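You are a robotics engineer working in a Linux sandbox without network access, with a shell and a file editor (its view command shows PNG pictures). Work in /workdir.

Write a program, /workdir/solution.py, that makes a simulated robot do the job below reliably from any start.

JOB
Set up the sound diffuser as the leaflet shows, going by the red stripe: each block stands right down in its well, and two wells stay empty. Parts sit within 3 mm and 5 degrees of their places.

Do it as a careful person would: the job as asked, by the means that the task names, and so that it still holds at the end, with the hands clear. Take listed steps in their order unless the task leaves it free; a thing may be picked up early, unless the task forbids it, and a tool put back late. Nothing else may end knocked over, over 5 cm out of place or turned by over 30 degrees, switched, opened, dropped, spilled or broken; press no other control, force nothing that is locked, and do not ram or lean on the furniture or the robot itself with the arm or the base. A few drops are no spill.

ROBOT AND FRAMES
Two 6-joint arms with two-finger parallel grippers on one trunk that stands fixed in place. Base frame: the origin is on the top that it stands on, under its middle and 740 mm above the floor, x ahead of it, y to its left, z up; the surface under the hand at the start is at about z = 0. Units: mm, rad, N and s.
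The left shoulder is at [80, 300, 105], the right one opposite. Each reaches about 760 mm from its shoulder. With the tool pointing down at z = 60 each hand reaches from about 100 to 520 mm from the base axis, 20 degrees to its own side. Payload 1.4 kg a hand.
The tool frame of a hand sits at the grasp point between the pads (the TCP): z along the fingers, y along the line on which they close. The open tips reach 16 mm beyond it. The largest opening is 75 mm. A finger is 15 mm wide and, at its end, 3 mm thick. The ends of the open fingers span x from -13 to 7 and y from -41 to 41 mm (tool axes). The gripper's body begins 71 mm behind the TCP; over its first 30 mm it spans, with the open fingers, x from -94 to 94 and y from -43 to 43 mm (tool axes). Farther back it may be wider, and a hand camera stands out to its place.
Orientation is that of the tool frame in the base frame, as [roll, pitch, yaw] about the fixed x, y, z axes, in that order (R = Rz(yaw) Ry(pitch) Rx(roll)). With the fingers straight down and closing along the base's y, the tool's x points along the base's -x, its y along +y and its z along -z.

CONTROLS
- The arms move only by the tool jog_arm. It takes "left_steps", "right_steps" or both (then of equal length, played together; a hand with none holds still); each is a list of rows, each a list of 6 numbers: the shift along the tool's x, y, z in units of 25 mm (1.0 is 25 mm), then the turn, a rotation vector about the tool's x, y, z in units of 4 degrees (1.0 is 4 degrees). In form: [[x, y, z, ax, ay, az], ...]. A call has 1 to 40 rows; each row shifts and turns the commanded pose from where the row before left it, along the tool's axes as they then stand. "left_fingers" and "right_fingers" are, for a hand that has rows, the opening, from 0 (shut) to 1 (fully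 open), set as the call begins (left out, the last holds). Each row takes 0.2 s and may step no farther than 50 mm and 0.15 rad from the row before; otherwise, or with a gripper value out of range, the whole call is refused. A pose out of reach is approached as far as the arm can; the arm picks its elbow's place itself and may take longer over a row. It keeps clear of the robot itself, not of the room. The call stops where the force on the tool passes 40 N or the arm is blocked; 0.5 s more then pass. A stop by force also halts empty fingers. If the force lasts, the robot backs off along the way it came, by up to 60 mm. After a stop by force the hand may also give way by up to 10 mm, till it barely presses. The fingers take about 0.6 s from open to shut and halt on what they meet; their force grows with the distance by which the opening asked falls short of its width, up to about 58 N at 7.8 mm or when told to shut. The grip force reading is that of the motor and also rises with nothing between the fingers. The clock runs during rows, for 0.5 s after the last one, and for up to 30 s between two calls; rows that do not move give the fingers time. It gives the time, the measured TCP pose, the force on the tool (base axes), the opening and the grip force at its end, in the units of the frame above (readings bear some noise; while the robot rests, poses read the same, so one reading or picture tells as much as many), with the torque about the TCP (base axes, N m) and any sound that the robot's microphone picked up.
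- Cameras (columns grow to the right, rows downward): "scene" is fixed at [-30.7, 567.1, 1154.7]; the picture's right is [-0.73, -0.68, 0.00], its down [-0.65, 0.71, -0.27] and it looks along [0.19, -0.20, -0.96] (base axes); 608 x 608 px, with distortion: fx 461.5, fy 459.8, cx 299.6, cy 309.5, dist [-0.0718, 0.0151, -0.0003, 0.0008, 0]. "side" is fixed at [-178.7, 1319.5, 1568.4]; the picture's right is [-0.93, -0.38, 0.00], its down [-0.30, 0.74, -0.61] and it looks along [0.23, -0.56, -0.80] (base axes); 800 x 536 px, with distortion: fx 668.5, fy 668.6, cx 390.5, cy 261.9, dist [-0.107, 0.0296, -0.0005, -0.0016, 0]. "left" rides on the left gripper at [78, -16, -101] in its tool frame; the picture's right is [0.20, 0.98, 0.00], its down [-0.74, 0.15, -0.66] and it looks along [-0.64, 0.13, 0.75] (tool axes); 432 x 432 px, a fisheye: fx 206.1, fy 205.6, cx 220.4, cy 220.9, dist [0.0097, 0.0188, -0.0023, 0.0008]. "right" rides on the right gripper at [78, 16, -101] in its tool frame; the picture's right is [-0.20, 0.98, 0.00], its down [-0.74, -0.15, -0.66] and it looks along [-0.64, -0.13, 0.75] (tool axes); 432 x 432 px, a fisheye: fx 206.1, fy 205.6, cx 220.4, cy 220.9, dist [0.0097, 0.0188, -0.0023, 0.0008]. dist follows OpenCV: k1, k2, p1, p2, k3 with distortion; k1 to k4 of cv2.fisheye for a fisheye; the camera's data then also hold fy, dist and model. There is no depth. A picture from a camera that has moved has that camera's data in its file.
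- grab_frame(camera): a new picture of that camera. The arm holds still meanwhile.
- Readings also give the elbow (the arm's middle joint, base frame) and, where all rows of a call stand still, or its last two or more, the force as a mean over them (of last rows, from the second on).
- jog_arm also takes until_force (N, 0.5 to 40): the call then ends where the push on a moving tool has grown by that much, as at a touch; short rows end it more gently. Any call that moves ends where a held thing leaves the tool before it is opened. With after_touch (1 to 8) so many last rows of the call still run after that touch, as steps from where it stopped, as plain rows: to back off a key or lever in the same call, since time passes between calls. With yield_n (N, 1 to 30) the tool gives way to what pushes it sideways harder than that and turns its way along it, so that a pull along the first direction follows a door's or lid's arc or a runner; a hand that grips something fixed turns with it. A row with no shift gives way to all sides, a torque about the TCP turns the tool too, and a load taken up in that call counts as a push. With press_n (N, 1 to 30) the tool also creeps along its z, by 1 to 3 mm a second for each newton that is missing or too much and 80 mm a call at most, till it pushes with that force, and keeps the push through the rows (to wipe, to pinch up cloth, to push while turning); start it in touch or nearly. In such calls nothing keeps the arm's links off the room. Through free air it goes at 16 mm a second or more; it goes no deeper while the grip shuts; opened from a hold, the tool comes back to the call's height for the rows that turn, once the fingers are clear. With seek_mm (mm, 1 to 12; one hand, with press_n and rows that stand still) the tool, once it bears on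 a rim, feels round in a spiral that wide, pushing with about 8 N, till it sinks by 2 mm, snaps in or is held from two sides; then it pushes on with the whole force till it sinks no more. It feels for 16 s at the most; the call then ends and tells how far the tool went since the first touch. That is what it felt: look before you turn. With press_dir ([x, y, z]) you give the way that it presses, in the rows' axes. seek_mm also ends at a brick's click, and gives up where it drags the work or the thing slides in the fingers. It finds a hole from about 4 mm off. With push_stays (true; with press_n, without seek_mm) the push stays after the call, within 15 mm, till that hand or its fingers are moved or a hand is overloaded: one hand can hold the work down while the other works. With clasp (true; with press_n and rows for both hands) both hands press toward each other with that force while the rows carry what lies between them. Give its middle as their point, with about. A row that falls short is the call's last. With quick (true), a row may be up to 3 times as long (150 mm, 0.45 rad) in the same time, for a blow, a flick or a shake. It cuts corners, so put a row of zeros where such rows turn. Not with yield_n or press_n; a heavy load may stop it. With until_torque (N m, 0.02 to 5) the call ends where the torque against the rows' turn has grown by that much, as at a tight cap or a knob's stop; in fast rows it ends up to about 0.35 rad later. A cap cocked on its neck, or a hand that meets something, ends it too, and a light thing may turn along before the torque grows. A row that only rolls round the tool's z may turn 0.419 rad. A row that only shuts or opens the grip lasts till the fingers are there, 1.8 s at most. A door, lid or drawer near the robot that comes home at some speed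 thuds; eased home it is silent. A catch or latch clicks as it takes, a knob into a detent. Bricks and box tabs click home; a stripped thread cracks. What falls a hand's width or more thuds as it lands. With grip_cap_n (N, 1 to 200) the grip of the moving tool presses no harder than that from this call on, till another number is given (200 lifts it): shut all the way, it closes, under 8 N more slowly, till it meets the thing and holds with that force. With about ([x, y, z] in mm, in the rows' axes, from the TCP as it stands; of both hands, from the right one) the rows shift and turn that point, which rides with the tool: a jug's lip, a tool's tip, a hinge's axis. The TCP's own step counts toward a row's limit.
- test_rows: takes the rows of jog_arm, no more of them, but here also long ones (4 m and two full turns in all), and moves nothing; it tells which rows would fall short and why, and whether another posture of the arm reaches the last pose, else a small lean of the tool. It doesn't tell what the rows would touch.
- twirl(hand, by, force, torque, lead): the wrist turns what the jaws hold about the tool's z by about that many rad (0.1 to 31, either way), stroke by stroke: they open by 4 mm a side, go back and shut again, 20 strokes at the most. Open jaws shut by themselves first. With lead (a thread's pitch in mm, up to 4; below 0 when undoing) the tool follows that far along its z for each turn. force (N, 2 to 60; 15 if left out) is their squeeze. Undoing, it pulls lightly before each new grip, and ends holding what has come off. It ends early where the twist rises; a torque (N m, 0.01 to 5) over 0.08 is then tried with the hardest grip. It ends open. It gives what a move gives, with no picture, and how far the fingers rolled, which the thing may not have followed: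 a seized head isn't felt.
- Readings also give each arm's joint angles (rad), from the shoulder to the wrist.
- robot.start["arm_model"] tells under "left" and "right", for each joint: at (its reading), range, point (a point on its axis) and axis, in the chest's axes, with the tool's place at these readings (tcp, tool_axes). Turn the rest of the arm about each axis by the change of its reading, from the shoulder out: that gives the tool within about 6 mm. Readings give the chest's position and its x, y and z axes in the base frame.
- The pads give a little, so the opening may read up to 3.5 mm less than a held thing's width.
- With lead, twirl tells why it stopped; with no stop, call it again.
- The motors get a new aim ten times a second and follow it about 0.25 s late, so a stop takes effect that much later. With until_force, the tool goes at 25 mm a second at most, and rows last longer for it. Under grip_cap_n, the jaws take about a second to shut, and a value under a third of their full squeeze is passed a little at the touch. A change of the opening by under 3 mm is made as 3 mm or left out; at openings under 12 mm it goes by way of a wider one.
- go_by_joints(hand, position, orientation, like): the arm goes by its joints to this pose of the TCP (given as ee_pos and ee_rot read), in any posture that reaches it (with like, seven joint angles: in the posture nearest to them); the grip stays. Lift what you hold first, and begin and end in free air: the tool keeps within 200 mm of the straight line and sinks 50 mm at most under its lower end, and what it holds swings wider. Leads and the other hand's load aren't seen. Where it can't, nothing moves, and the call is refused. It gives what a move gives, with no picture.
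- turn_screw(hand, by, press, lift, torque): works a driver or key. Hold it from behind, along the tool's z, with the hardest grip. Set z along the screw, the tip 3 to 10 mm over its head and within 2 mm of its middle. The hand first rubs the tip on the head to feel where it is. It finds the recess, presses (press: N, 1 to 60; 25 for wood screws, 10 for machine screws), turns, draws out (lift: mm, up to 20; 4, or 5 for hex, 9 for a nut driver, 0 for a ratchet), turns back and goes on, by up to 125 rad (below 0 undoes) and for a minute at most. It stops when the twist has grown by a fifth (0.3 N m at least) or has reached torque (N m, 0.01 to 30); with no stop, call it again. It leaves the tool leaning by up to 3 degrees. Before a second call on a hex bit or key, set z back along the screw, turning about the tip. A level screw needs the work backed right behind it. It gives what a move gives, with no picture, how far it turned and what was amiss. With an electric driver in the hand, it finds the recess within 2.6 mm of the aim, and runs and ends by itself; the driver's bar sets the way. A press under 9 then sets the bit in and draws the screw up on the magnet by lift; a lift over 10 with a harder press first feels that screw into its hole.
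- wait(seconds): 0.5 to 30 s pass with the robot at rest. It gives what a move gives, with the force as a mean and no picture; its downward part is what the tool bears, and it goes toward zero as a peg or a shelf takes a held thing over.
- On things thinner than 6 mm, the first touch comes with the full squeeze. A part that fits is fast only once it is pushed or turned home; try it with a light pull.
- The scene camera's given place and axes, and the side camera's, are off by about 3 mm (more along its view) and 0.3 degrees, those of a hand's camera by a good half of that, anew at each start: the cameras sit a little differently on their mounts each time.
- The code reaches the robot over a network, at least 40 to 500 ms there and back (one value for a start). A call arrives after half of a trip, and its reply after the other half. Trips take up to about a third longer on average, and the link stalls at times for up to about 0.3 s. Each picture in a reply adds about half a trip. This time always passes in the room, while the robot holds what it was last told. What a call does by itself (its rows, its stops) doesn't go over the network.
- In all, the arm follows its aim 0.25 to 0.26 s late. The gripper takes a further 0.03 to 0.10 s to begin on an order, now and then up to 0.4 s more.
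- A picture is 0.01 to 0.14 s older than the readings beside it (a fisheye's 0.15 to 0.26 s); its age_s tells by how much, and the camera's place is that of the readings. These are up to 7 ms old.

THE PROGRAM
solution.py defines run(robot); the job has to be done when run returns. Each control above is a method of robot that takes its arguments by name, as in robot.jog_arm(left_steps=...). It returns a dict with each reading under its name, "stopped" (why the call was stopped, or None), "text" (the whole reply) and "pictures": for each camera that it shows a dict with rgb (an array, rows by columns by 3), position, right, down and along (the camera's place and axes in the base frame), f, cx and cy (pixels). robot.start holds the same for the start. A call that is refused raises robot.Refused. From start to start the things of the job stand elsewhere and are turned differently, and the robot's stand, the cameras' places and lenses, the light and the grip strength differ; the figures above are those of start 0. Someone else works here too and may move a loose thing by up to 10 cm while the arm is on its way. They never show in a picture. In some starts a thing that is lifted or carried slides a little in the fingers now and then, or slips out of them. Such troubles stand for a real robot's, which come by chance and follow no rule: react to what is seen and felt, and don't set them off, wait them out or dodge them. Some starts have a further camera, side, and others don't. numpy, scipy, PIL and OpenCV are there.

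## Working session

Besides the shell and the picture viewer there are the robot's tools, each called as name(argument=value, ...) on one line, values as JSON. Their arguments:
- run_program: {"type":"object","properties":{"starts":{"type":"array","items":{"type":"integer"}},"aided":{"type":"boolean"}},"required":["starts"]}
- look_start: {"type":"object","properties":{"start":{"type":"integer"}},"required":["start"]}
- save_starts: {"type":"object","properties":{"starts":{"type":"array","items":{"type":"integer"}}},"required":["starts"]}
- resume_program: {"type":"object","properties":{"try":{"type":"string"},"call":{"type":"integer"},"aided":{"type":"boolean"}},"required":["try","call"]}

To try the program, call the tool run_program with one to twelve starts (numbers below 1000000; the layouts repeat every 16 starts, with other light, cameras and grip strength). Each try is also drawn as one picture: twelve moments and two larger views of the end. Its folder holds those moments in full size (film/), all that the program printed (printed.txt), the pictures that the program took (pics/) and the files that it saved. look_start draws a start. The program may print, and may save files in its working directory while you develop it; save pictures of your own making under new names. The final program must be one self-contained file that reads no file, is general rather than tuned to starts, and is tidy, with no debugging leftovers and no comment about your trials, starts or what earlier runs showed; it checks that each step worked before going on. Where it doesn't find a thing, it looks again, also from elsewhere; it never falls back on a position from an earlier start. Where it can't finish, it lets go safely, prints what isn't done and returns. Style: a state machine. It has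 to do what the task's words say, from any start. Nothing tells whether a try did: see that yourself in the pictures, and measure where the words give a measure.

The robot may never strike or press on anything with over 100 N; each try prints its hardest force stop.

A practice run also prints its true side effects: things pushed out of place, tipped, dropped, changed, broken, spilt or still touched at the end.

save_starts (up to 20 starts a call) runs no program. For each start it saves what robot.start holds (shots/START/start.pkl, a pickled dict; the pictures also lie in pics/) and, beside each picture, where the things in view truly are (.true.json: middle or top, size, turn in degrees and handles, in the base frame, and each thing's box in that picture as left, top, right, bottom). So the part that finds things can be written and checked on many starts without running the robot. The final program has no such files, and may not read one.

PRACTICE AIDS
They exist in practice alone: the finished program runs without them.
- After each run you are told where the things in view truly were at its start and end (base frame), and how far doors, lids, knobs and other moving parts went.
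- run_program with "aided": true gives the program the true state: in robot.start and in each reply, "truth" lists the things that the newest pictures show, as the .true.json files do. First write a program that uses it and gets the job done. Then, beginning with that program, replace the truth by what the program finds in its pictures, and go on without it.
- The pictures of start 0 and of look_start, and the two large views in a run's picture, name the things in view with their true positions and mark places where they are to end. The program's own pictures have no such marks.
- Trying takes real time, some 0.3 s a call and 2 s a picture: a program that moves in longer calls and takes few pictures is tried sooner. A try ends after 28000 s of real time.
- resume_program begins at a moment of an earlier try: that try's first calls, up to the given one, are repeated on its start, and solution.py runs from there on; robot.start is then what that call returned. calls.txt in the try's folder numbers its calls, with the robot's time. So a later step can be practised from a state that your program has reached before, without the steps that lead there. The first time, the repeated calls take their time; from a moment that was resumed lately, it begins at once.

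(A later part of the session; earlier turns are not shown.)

```bash
cd /workdir && cat src/p4*.py src/p5*.py src/p6*.py
```

```text
class Calibration:
    """What lies between the arm's readings and the truth.

    errors holds six offsets of the joints, a twist of the arm's mounting, a twist of the hand
    camera on its mount, and the share by which the arm sags more than usual.
    """

    PRIOR = np.r_[np.array([1.5, 1.5, 1.5, 3.5, 3.5, 3.5]) * DEG,
                  8, 8, 5, np.array([0.5, 1.5, 0.1]) * DEG, 2, 2, 2, [0.25 * DEG] * 3, 0.3]
    PLAY = spread(0.8, 0.6, 0.2, 0.25)
    SAG = np.array([0, 0.025, 0, 0.135, 0.075, 0]) / 1000  # for each mm of the hand's lever

    def __init__(self, kin, camera):
        self.kin, self.mount = kin, inverse(kin.tool) @ camera
        self.forget()

    def forget(self):
        self.errors, self.covariance = 0 * self.PRIOR, np.diag(self.PRIOR ** 2)
        self.sightings = []

    def _offsets(self, joints, errors):
        return errors[:6] + (1 + errors[18]) * self.SAG * self.kin.levers(joints)

    def _mounting(self, errors):
        """The arm's true pose, such that errors[6:9] is the tool's offset at the start."""
        axes = turn(errors[9:12])
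        bent = self.kin.forward(self.kin.at + self._offsets(self.kin.at, errors))[:3, 3]
        return pose(self.kin.tool[:3, 3] + errors[6:9] - axes @ bent, axes)

    def tool(self, joints, errors=None):
        """True tool poses for joint readings."""
        errors = self.errors if errors is None else errors
        return self._mounting(errors) @ self.kin.forward(joints + self._offsets(joints, errors))

    def joints(self, tool):
        """Joint readings for true tool poses."""
        true = self.kin.inverse(inverse(self._mounting(self.errors)) @ tool)
        return true - self._offsets(true - self.errors[:6], self.errors)

    def camera(self, joints, errors=None):
        errors = self.errors if errors is None else errors
        return self.tool(joints, errors) @ nudged(self.mount, errors[12:18])

    def _jacobian(self, joints):
        here = self.camera(joints)
        return np.column_stack([twist_between(here, self.camera(joints, self.errors + step))
                                for step in np.diag(self.PRIOR / 100)]) / (self.PRIOR / 100)

    def doubt(self, joints):
        """Covariance of the camera's pose."""
        J = self._jacobian(joints)
        return J @ self.covariance @ J.T + self.PLAY

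    def learn(self, joints, camera):
        """Takes in where the camera truly was; returns the worst misfit so far, in deviations."""
        self.sightings.append((joints, camera))
        weight = np.diag(self.PLAY) ** -0.5
        for _ in range(3):
            J = np.vstack([weight[:, None] * self._jacobian(q) for q, _ in self.sightings])
            misfit = np.concatenate([weight * twist_between(self.camera(q), seen)
                                     for q, seen in self.sightings])
            self.covariance = np.linalg.inv(J.T @ J + np.diag(self.PRIOR ** -2))
            self.errors = self.errors + self.covariance @ (J.T @ misfit
                                                           - self.errors / self.PRIOR ** 2)
        return np.abs(misfit).max()


class Arm:
    """Moves one arm along paths of joint readings, making up for the joints' friction."""

    FULL_OPENING = 75.0
    FRICTION = np.array([7, 7, 10, 8, 8, 8]) / 1000
    SHAKE = np.array([10, 7, -9, 14, 14, 14]) / 1000
    EASY_REACH = 240.0  # beyond it, the friction of shoulder and elbow grows with their load
    SETTLING = (2, -1.8, 1.6, -1.4, 1.2, -1, 0.8, -0.6, 0.3, 0, 0)

    def __init__(self, robot, hand):
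        self.robot, self.hand = robot, hand
        self.kin = Kinematics(robot.start, hand)
        self.calibration = Calibration(self.kin, View(robot.start["pictures"][hand]).pose)
        self._read(robot.start)
        self.aim = self.kin.tool

    def _read(self, reply):
        axes = Rotation.from_euler("xyz", reply[self.hand + "_ee_rot"]).as_matrix()
        self.joints = self.kin.inverse(pose(reply[self.hand + "_ee_pos"], axes))
        self.opening = reply[self.hand + "_width"]
        self.reply = reply

    @property
    def tool(self):
        return self.calibration.tool(self.joints)

    def _play(self, aims):
        """Sends one row for each set of joint angles; False if the arm didn't get through."""
        for first in range(0, len(aims), 40):
            poses = [self.aim, *self.kin.forward(aims[first:first + 40])]
            steps = [inverse(a) @ b for a, b in zip(poses, poses[1:])]
            rows = [np.r_[T[:3, 3] / 25, turn_of(T[:3, :3]) / (4 * DEG)].tolist() for T in steps]
            try:
                reply = self.robot.jog_arm(**{self.hand + "_steps": rows})
            except self.robot.Refused:
                return False
            self._read(reply)
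            self.aim = poses[-1]
            if reply["stopped"] or any("out of reach" in key for key in reply):
                self.aim = self.kin.forward(self.joints)
                return False
        return True

    def _paced(self, leg, pace):
        """Joint angles along a leg, row by row, starting and ending gently."""
        poses = self.kin.forward(leg)
        steps = np.array([twist_between(a, b) for a, b in zip(poses, poses[1:])])
        length = np.maximum(norm(steps[:, :3]), 280 * norm(steps[:, 3:]))
        length = np.r_[0, np.cumsum(length + 1e-6)]
        rows = int(np.pi / 2 * length[-1] / pace) + 1
        marks = length[-1] * np.sin(np.arange(1, rows + 1) / rows * np.pi / 2) ** 2
        return np.column_stack([np.interp(marks, length, angles) for angles in leg.T])

    def follow(self, legs, pace, shake=0.0, settle=True):
        """Goes along the legs at up to pace mm a row; False if the arm was stopped.

        A slight shake of the joints frees them of their friction. With settle one fades out at
        the end, and with shake one lasts all the way.
        """
        path = np.vstack([self._paced(leg, pace) for leg in legs])
        if shake:
            lead = np.outer(shake * (-1.0) ** np.arange(len(path), 0, -1), self.SHAKE)
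        else:
            lead = self.FRICTION * np.clip(1000 * np.diff(path, 1, 0, [self.joints]), -1, 1)
        settling = self.SETTLING if settle else (0,)
        lead = np.vstack([lead, np.outer(settling, self.SHAKE)])
        path = np.vstack([path] + [path[-1]] * len(settling))
        reach = norm((self.kin.forward(path)[:, :3, 3] - self.kin.base)[:, :2])
        lead[:, 1:3] *= np.maximum(1, reach / self.EASY_REACH)[:, None]
        return self._play(path + lead)

    def short_of(self, joints):
        return norm((self.kin.forward(joints) - self.kin.forward(self.joints))[:3, 3])

    def trim(self):
        """Brings the aim in line with where the arm has settled; False if something holds it."""
        error = twist_between(self.aim, self.kin.forward(self.joints))
        size = norm(error[:3])
        self.aim = nudged(self.aim, error * np.repeat((0.4, 0.2), 3) / max(1, size / 6))
        return size < 15

    def fingers(self, opening):
        share = float(np.clip(opening / self.FULL_OPENING, 0, 1))
        self._read(self.robot.jog_arm(**{self.hand + "_steps": [[0.0] * 6] * 3,
                                         self.hand + "_fingers": share}))

    def look(self):
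        """A view of the hand camera at its calibrated pose."""
        view = View(self.robot.grab_frame(camera=self.hand)["pictures"][self.hand])
        self.joints = self.kin.inverse(view.pose @ inverse(self.calibration.mount))
        view.pose = self.calibration.camera(self.joints)
        view.mask_gripper(self.tool, self.opening)
        return view


# ---------------------------------------------------------------- planning

CAMERA_CASE = pose((80, -16, -104), turn((-0.6, -0.49, 1.3)))
PICK_OPENING, RELEASE_OPENING = 48.0, 46.0
HOVER = 42.0
TRAVEL_GAP, LEAST_GAP = 15.0, 2.0

# Ways to hold a block, by its end or from its side: the fingers' lean from its axis, the grasp
# point's depth below its end, and that point's setback from the axis.
GRASPS = np.array([*itertools.product(range(-28, 90, 4), (3, 9, 15), (0, 7)),
                   *itertools.product(range(40, 91, 5), (18, 30, 60), (7, 13, 19)),
                   *itertools.product(range(-85, -39, 5), (18, 30, 60), (-7, -13, -19))]
                  ) * (DEG, 1, 1)
GRASP_MERIT = (0.1 * np.minimum(GRASPS[:, 1] - 15, 0) - 0.015 * np.square(GRASPS[:, 2])
               - np.minimum(12 * np.square(GRASPS[:, 0] - 10 * DEG), 8))


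def grasp_poses(kind):
    """The tool's pose in a block, for each grasp."""
    return np.array([pose((-setback, 0, max(0, LENGTH[kind] / 2 - depth)), tool_axes(0, lean))
                     for lean, depth, setback in GRASPS])


def hand_cloud(opening):
    """Points on the fingers, the gripper's body and the camera (tool frame)."""
    parts = [box_skin((-94, -43, -101), (8, 43, -71), 11),
             box_skin((-80, -36, -200), (-8, 36, -110), 24),
             apply(CAMERA_CASE, box_skin((-17, -14, -12), (17, 14, 12), 9))]
    for z in np.arange(16, -71, -7):
        back = np.interp(z, (-58, 16), (-92, -4))
        thickness = np.interp(z, (-54, -36, 16), (24, 21, 3))
        section = box_skin((back, opening / 2, z), (7, opening / 2 + thickness, z), 11)
        parts += [section, section * (1, -1, 1)]
    return np.vstack(parts)


def clearance(tools, cloud, bodies, enough=25.0):
    """For each tool pose, the gap between a cloud that it carries and the table or any body."""
    points = cloud @ tools[:, :3, :3].transpose(0, 2, 1) + tools[:, None, :3, 3]
    gaps = np.minimum(points[..., 2], enough)
    low, high = points.min(1), points.max(1)
    for body in bodies:
        corners = body.corners()
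        start, end = corners.min(0) - enough, corners.max(0) + enough
        for k in np.flatnonzero(((high > start) & (low < end)).all(1)):
            near = ((points[k] > start) & (points[k] < end)).all(1)
            gaps[k, near] = np.minimum(gaps[k, near], body.distance(points[k, near]))
    return gaps.min(1)


def raised(tools, height):
    """Tool poses drawn back from a grasp: upwards, but along the faces that the fingers hold."""
    across = tools[..., :3, 1]
    up = (0, 0, 1) - across * across[..., 2:]
    out = tools.copy()
    out[..., :3, 3] += height * up / (norm(up)[..., None] + 1e-9)
    return out


class Planner:
    """Finds grasps and clear paths for an arm. Merits are zero at best and -inf if impossible."""

    def __init__(self, calibration):
        self.calibration, self.kin = calibration, calibration.kin
        self.failures = []  # tool poses that have been tried in vain

    def possible(self, joints, spare=1.0):
        """Whether the joints are in their ranges and the hand camera is clear of the arm."""
        frames = self.kin.frames(np.nan_to_num(joints))
        camera, shoulder, elbow = (
            frames[..., link, :3, :3] @ point + frames[..., link, :3, 3] for link, point in
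            ((5, apply(self.kin.tool, self.calibration.mount[:3, 3])),
             (1, self.kin.points[1]), (1, self.kin.points[2])))
        clear = self.kin.slack(joints) > 0.01 + 0.03 * spare
        for end, least in ((self.kin.base, 77.0), (elbow, 53.0)):
            link, offset = end - shoulder, camera - shoulder
            share = np.clip((offset * link).sum(-1) / (link * link).sum(-1), 0, 1)
            clear &= norm(offset - share[..., None] * link) > least + 5 * spare
        return clear & (joints[..., 2] < 2.7 - 0.05 * spare)

    def bearing(self, point):
        return np.arctan2(*(point - self.kin.base)[1::-1])

    def eased(self, tool, pivot=(0, 0, 0), spare=1.0):
        """Joints for a pose, leant outwards about the pivot as far as need be; None if in vain."""
        point = apply(tool, pivot)
        axis = turn((0, 0, self.bearing(point))) @ (0, -1, 0)
        leans = np.tile(np.eye(4), (46, 1, 1))
        leans[:, :3, :3] = turn(np.outer(np.arange(46) * 1.5 * DEG, axis))
        joints = self.calibration.joints(pose(point) @ leans @ pose(-point) @ tool)
        possible = np.flatnonzero(self.possible(joints, spare))
        return joints[possible[0]] if len(possible) else None

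    def posture(self, radius, bearing, z, lean=10 * DEG):
        place = self.kin.base + turn((0, 0, bearing)) @ (radius, 0, z)
        return self.eased(pose(place, tool_axes(bearing, lean)))

    def column(self, joints, pivot, top):
        """Joints that take the pivot straight up to the height top, or as far as it goes."""
        tool, path = self.calibration.tool(joints), [joints]
        rise = max(0.0, top - apply(tool, pivot)[2])
        for height in np.linspace(0, rise, int(np.ceil(rise / 10)) + 1)[1:]:
            joints = self.eased(shifted(tool, (0, 0, height)), pivot, 0.5)
            if joints is None:
                break
            path.append(joints)

    def line(self, joints, goal, pivot):
        """Joints that take the pivot straight to where a pose has it; None if the arm can't."""
        way = apply(self.calibration.tool(joints), pivot) - apply(goal, pivot)
        path = [self.eased(shifted(goal, share * way), pivot, 0)
                for share in np.linspace(1, 0, int(norm(way) / 6) + 2)[1:]]
        return None if any(step is None for step in path) else np.array([joints] + path)

    def route(self, start, goal, cloud, pivot, bodies):
        """Legs up, across and down between two postures, as low as is safe; None if none is."""
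        best, best_gap = None, 4.0
        for top in np.arange(40, 290, 15):
            up, down = self.column(start, pivot, top), self.column(goal, pivot, top)[::-1]
            across = np.linspace(up[-1], down[0], int(norm(up[-1] - down[0]) / 0.04) + 2)
            if not self.possible(across[2:-1], 0).all():
                continue
            gap = clearance(self.calibration.tool(across), cloud, bodies).min()
            if gap > best_gap:
                best, best_gap = [leg for leg in (up, across, down) if len(leg) > 1], gap
            if gap >= TRAVEL_GAP:
                break
        return best

    def rate(self, tools, bodies, opening, rise):
        """The merit of each pose: how well the hand fits there and can rise straight from it."""
        flat = tools.reshape(-1, 4, 4)
        merit, joints = np.full(len(flat), -np.inf), self.calibration.joints(flat)
        possible = self.possible(joints) & self.possible(self.calibration.joints(raised(flat, 25)))
        flat, joints = flat[possible], joints[possible]
        gaps = clearance(flat, hand_cloud(opening), bodies, LEAST_GAP + 10) - LEAST_GAP
        flaws = 25 - 8 * np.sqrt(np.abs(gaps)) + np.abs(joints[:, 5])
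        flaws += 10 * np.maximum(0.2 - self.kin.slack(joints), 0)
        for height in np.linspace(25, rise, 5)[1:]:
            flaws += 3 * ~self.possible(self.calibration.joints(raised(flat, height)))
        for failure in self.failures:
            change = (flat - failure) / (0.5, 0.5, 0.5, 30)
            flaws += 10 * np.exp(-np.square(change).sum((1, 2)))
        merit[possible] = np.where(gaps > 0, -flaws, -np.inf)
        return merit.reshape(tools.shape[:-2])

    def rate_grasps(self, block, bodies, opening, rise):
        """For each grasp, its merit from the best side of the block, and the tool's pose there."""
        tools = (block.pose @ SYMMETRIES)[:, None] @ grasp_poses(block.kind)
        merit = self.rate(tools, bodies, opening, rise)
        fits = np.isfinite(merit)
        eyes = (raised(tools[fits], HOVER) @ CAMERA_CASE)[:, :3, 3]
        sight = np.linspace(eyes, tools[fits][:, :3, 3], 14)[:-2]
        hidden = np.min([body.distance(sight).min(0) for body in bodies], 0) < 4
        merit[fits] -= 5 * hidden
        return merit.max(0) + GRASP_MERIT, tools[merit.argmax(0), np.arange(len(GRASPS))]

    def rate_wells(self, world, wells, but=None):
        """The merit of each grasp at each of these wells."""
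        return np.array([self.rate_grasps(world.block_in(well), world.bodies(but), RELEASE_OPENING,
                                          world.rise(well))[0] for well in wells])

    def rate_pick(self, world, block):
        return self.rate_grasps(block, world.obstacles(but=block), PICK_OPENING, HOVER)

    def parking_places(self, world, kind):
        """Blocks that stand or lie, turned this way and that, on the freest spots of the table."""
        bearings = np.repeat(np.arange(-90, 131, 8) * DEG, 4)
        spots = self.kin.base + np.resize((210, 260, 310, 360), (len(bearings), 1)) * np.transpose(
            [np.cos(bearings), np.sin(bearings), 0 * bearings])
        room = np.min([np.minimum(world.table.room_at(spots), 110)]
                      + [body.distance(spots) for body in world.bodies()], 0)
        room -= 0.05 * np.abs(norm(spots - self.kin.base) - 260)
        places, half = [], LENGTH[kind] / 2
        for _ in range(2):
            k = room.argmax()
            for yaw in bearings[k] + np.arange(0, 180, 30) * DEG:
                if room[k] > SIDE + 10 and yaw < bearings[k] + 80 * DEG:
                    places.append(level_pose(*spots[k, :2], half, yaw))
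                if room[k] > half + 20:
                    places.append(level_pose(*spots[k, :2], SIDE / 2, yaw) @ LYING)
            room[norm(spots - spots[k]) < 120] = 0
        return [make_block(kind, place) for place in places]

    def detours(self, world, block):
        """Places where a block can be set down and taken again in another way.

        Returns these, the merit of the best way on from each, and that of each grasp.
        """
        places = self.parking_places(world, block.kind)
        worth = self.rate_wells(world, world.open_wells(block.kind), but=block).max(0)
        merits = np.reshape([self.rate_pick(world, place)[0] for place in places], (-1, len(worth)))
        for _ in range(3):
            onward = (merits + worth).max(1) - 10
            worth = np.vstack([worth, merits + onward[:, None]]).max(0)
        return places, onward, worth


# ---------------------------------------------------------------- what stands where

class World:
    """The things on the table, as far as they have been seen."""

    def __init__(self):
        self.table = self.frame = self.leaflet = None
        self.plan, self.trays, self.loose, self.seated = {}, [], [], []

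    def block_in(self, well):
        kind = self.plan[well]
        return make_block(kind, self.frame.pose @ well_pose(well, FLOOR_Z + LENGTH[kind] / 2))

    def bodies(self, but=None):
        things = [self.frame, self.leaflet] + self.trays + self.loose
        return ([thing for thing in things if thing is not None and thing is not but]
                + [self.block_in(well) for well in self.seated if well != but])

    def obstacles(self, but=None):
        return self.bodies(but) + [self.table]

    def open_wells(self, kind):
        return [well for well in self.plan if self.plan[well] == kind and well not in self.seated]

    def due(self):
        """The kind of block that the leaflet's current step is about; None after the last."""
        return next((kind for kind in ORDER if self.open_wells(kind)), None)

    def missing(self, in_hand=()):
        """The kinds of which fewer blocks are known than are still needed."""
        kinds = [block.kind for block in [*self.loose, *in_hand]]
        return [kind for kind in ORDER if kinds.count(kind) < len(self.open_wells(kind))]

    def astray(self):
        """The loose blocks that lie over the wells, the uppermost first."""
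        return sorted((block for block in self.loose
                       if self.frame.distance(block.skin() * (1, 1, 0) + (0, 0, RIM_Z)).min() < 1),
                      key=lambda block: -block.centre[2])

    def rise(self, well):
        """How far a block has to rise from its well to be clear of all round it."""
        return 14 + max([RIM_Z - FLOOR_Z] + [LENGTH[self.plan[other]] for other in self.seated
                                             if 0 < norm(np.subtract(other, well)) < 1.5])

    def near(self, point, reach):
        return [block for block in self.loose if norm((block.centre - point)[:2]) < reach]

    def confirm(self, views, blocks):
        """Refits those of these blocks that the views show and forgets those that are gone.

        Returns the ones that fit, and those whose colour is there but whose edges aren't.
        """
        fitting, doubtful = [], []
        for block in sorted(blocks, key=lambda b: norm(b.centre - views[0].pose[:3, 3])):
            others = self.bodies(but=block)
            colour, showing = colour_evidence(views, block, others)
            if showing < 0.5:
                continue
            rest = at_rest(block, self.trays)
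            seen = block.at(block.pose if rest is None else rest)
            doubt = spread(2, 1.5, 2, 3) if rest is None else spread(3, 0.8, 0.3, 4)
            trust = match_block(views, seen, others, doubt)
            if trust:
                block.pose, block.trust, block.seen_close = seen.pose, trust, True
                fitting.append(block)
            elif colour < 0.3:
                self.loose.remove(block)
            else:
                doubtful.append(block)
        return fitting, doubtful

    def take_stock(self, view):
        """Brings the standing blocks up to date with a view."""
        def near(block):
            return not view.fisheye or norm(block.centre - view.pose[:3, 3]) < 380

        for block in self.confirm([view], list(filter(near, self.loose)))[1]:
            if not block.seen_close:
                self.loose.remove(block)
        for block in filter(near, find_standing(view, self.bodies())):
            block.seen_close = view.fisheye
            self.loose.append(block)
        self.loose.sort(key=lambda block: -block.trust - block.seen_close)
        self.loose = [block for kind in ORDER for block in
                      [b for b in self.loose if b.kind == kind][:len(self.open_wells(kind))]]

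    def stray(self, views, kind):
        return StrayColour(views, kind, self.bodies(), self.table)

    def examine(self, views, point):
        """Brings the blocks round a point up to date, however they lie; returns those found."""
        found, doubtful = self.confirm(views, self.near(point, 200))
        self.loose = [block for block in self.loose if block not in doubtful]
        while True:
            strays = [self.stray(views, kind) for kind in self.missing()]
            finds = [stray.block_near(spot) for stray in strays
                     for spot in [s for s in stray.spots() if norm((s - point)[:2]) < 220][:3]]
            block = max(filter(None, finds), key=lambda find: find.trust, default=None)
            if block is None:
                break
            wells = [w for w in self.open_wells(block.kind) if block.offset(self.block_in(w)) < 5]
            self.seated += wells
            self.loose += [] if wells else [block]
            found.append(block)
        for block in doubtful:
            if block.kind in self.missing() and overlap(block, self.bodies()) < 6:
                self.loose.append(block)
        return found

    def check_seats(self, views, wells):
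        """Counts those wells as open again whose blocks are seen not to be right down in them."""
        for well in list(wells):
            block, others = self.block_in(well), self.bodies(but=well)
            colour, showing = colour_evidence(views, block, others)
            in_place = match_block(views, self.block_in(well), others, spread(0.5, 0.3, 0.3, 1))
            elsewhere = match_block(views, block, others, spread(2, 6, 4, 3))
            moved = elsewhere > max(1.3, in_place + 0.15) and block.offset(self.block_in(well)) > 6
            if moved or showing > 0.3 and colour < 0.1:
                self.seated.remove(well)

    def find_frame(self, view, others):
        blocks = [block.at(inverse(self.frame.pose) @ block.pose)
                  for block in map(self.block_in, self.seated)]
        frame = find_frame(view, blocks, others)
        self.frame = frame or self.frame
        return frame is not None

    def match_frame(self, view, others, doubt, reach):
        """Moves the view's camera till the frame and its blocks fit; False if they don't."""
        blocks = [(self.block_in(well), spread(0.5, 0.3, 0.3, 1)) for well in self.seated]
        fit = Fit([view], [(self.frame, None)] + blocks, [*others, *self.trays, *self.loose],
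                  (reach, 5, 3), 3000 if reach > 20 else 600, camera=doubt)
        return fit.share() > 0.5 and fit.count() > 60

    def track_frame(self, view, others=()):
        """The frame's pose, tilt and all, as this view has it; None if it isn't about its place.

        The view's camera is then set where it stands relative to the frame.
        """
        camera = view.pose
        found = self.match_frame(view, others, spread(2.5, 1.5, 0.4, 0.7), 14)
        seen, view.pose = camera @ inverse(view.pose) @ self.frame.pose, camera
        change = twist_between(self.frame.pose, seen)
        if not found or norm(change[:3]) > 12 or norm(change[3:]) > 3 * DEG:
            return None
        self.frame.pose = level_pose(*seen[:2, 3], 0, yaw_of(seen))
        view.pose = self.frame.pose @ inverse(seen) @ camera
        return seen
```

```bash
cd /workdir && cat dev/build.sh && ls dev && cat dev/hooks.py 2>/dev/null | head -120; ls runs/020_start19; grep -n '!!' runs/020_start*/log.txt | cut -c1-250
```

```text
#!/bin/bash
# build.sh [clean]
cd /workdir
cat src/p*.py > solution.py
if [ "$1" != clean ]; then sed '/#JOBHOOKS/r dev/jobhooks.py' dev/hooks.py >> solution.py; fi
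python3 -m py_compile solution.py && wc -l solution.py
base0.py
build.sh
cam0.py
drops.py
e1.py
e2.py
e3.py
e4.py
ed.py
hooks.py
jobhooks.py
lib.py
mont.py
see.py
sum.py
t1.py
t10.py
t11.py
t12.py
t13.py
t14.py
t15.py
t16.py
t17.py
t18.py
t19.py
t2.py
t20.py
t21.py
t22.py
t23.py
t24.py
t25.py
t3.py
t4.py
t5.py
t6.py
t7.py
t8.py
t9.py

# ======== development hooks
import pickle, time, traceback
np.set_printoptions(suppress=True, precision=1, linewidth=190)
LOGF=__import__('sys').stdout if globals().get('REPLAY') else open('log.txt','w')
def say(*a): print(*a,file=LOGF,flush=True)
U6=np.r_[1,1,1,DEG,DEG,DEG]
class Rec:
    def __init__(s,r): s.r=r;s.start=r.start;s.Refused=r.Refused;s.log=[];s.t=0;s.snaps=[]
    def __getattr__(s,n):
        def f(**k):
            try: d=getattr(s.r,n)(**k)
            except s.Refused as e: say('   !! REFUSED',e);raise
            s.t=d.get('time_s',s.t)
            e={a:b for a,b in d.items() if a!='pictures'}
            e['pictures']={c:{**p,'rgb':cv2.imencode('.png',p['rgb'])[1]} for c,p in d.get('pictures',{}).items()}
            s.log.append((n,k,e))
            odd={a:b for a,b in d.items() if b and not a.startswith(('left_','right_','chest','left joints','right joints')) and a not in('text','time_s','pictures','truth')}
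            if odd: say('   !!',len(s.log),n,str(odd)[:300])
            return d
        return f
def hook(cls,name,after):
    get,put=(globals().__getitem__,globals().__setitem__) if cls is None else (lambda n:getattr(cls,n),lambda n,v:setattr(cls,n,v))
    f=get(name)
    def g(*a,**k):
        r=f(*a,**k);after(r,*a,**k);return r
    g.__name__=name;put(name,g)
LAST={};FITS=[]
def pstr(plan): return plan and ' '.join(''.join(plan.get((r,c),'.')[0] for c in range(5)) for r in range(4))
def bstr(b): return f"{b.kind[0]}({b.centre[0]:.0f},{b.centre[1]:.0f},{b.centre[2]:.0f}|{wrap(yaw_of(b.pose),np.pi/2)/DEG:.0f},{tilt_of(b.pose)/DEG:.0f}|{b.trust:.1f})"
hook(Fit,'__init__',lambda r,s,*a,**k:(LAST.update(fit=s),FITS.append(s),FITS.__delitem__(slice(0,-5))))
def fstr(f): return f"{f.count(f.bodies[0])}/{f.share(f.bodies[0]):.2f}"+(f"/{f.share():.2f}" if len(f.bodies)>1 else '')
hook(Calibration,'learn',lambda r,s,q,c:say('   cal',len(REC.log),fstr(LAST['fit']),round(r,1),s.errors/np.r_[[DEG]*6,U6,U6,1]))
hook(None,'read_leaflet',lambda r,v:r[0] and say('   leaflet',pstr(r[0]),r[1].centre))
def _diff(name):
    f=getattr(World,name)
    def g(s,v,*a,**k):
        old={id(b):(b,b.pose) for b in s.loose};r=f(s,v,*a,**k);now={id(b) for b in s.loose}
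        say('  ',name,len(REC.log),len(s.loose),' '.join(['-'+bstr(b) for i,(b,_) in old.items() if i not in now]+['+'+bstr(b) for b in s.loose if id(b) not in old]
            +[f'~{bstr(b)}{norm(b.centre-old[id(b)][1][:3,3]):.0f}' for b in s.loose if name=='confirm' and id(b) in old and norm(b.centre-old[id(b)][1][:3,3])>4]),
            [t.centre[:2].tolist() for t in s.trays] if name=='take_stock' and not v.fisheye else 'doubt '+' '.join(map(bstr,r[1])) if name=='confirm' and r[1] else '')
        return r
    setattr(World,name,g)
_diff('take_stock');_diff('confirm');_diff('examine')
def _fol(r,s,legs,*a,**k):
    say('   move',len(REC.log),'t',REC.t,s.tool[:3,3],'err',twist_between(s.kin.forward(legs[-1][-1]),s.kin.forward(s.joints))/U6,'F',s.reply['left_ft_force'],'w',s.opening,'' if r else 'FAILED')
hook(Arm,'follow',_fol)
hook(Arm,'fingers',lambda r,s,o,**k:say('   fingers',o,s.opening,s.reply['left_finger_force'],s.reply.get('left_mean force')))
hook(Planner,'route',lambda r,s,a,b,*x:r is None and say('   NO ROUTE',a,b))
hook(Planner,'line',lambda r,s,a,b,p:r is None and say('   NO LINE',a,b[:3,3]))
#JOBHOOKS
def run(robot):
    global REC
    REC=Rec(robot);t=time.time()
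    try: Job(REC).run()
    except Exception: traceback.print_exc(file=LOGF);print('CRASH')
    finally:
        print('END t',REC.t,'calls',len(REC.log),'real',round(time.time()-t),'cpu',round(time.process_time()))
        if not globals().get('REPLAY'): pickle.dump(dict(start=robot.start,log=REC.log,snaps=REC.snaps),open('log.pkl','wb'))
calls.txt
film
film.png
log.pkl
log.txt
pics
printed.txt
solution.py
runs/020_start19/log.txt:292:   !! 225 jog_arm {'stopped': 'stopped in row 7 (left hand): the held thing left the tool; the commanded pose is now the measured one', 'stopped in row 7 (left hand)': 'the held thing left the tool; the commanded pose is 
runs/020_start19/log.txt:401:   !! 303 jog_arm {'stopped': 'stopped in row 5 (left hand): the held thing left the tool; the commanded pose is now the measured one', 'stopped in row 5 (left hand)': 'the held thing left the tool; the commanded pose is 
runs/020_start19/log.txt:581:   !! 431 jog_arm {'left hand out of reach, approached as far as the arm can': "row 12 (row 12: the arm would meet the robot's body; short by 14.0 mm and 0.035 rad)"}
runs/020_start21/log.txt:355:   !! 303 jog_arm {'left hand out of reach, approached as far as the arm can': 'row 5 (row 5: joint 4 at its end (1 is at the shoulder); short by 3.0 mm and 0.017 rad)'}
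runs/020_start21/log.txt:621:   !! 493 jog_arm {'stopped': 'stopped in row 8 (left hand): the held thing left the tool; the commanded pose is now the measured one', 'stopped in row 8 (left hand)': 'the held thing left the tool; the commanded pose is 
runs/020_start22/log.txt:117:   !! 97 jog_arm {'left hand out of reach, approached as far as the arm can': 'row 9 (row 9: the arm would meet the other arm; short by 6.0 mm and 0.035 rad)'}
```

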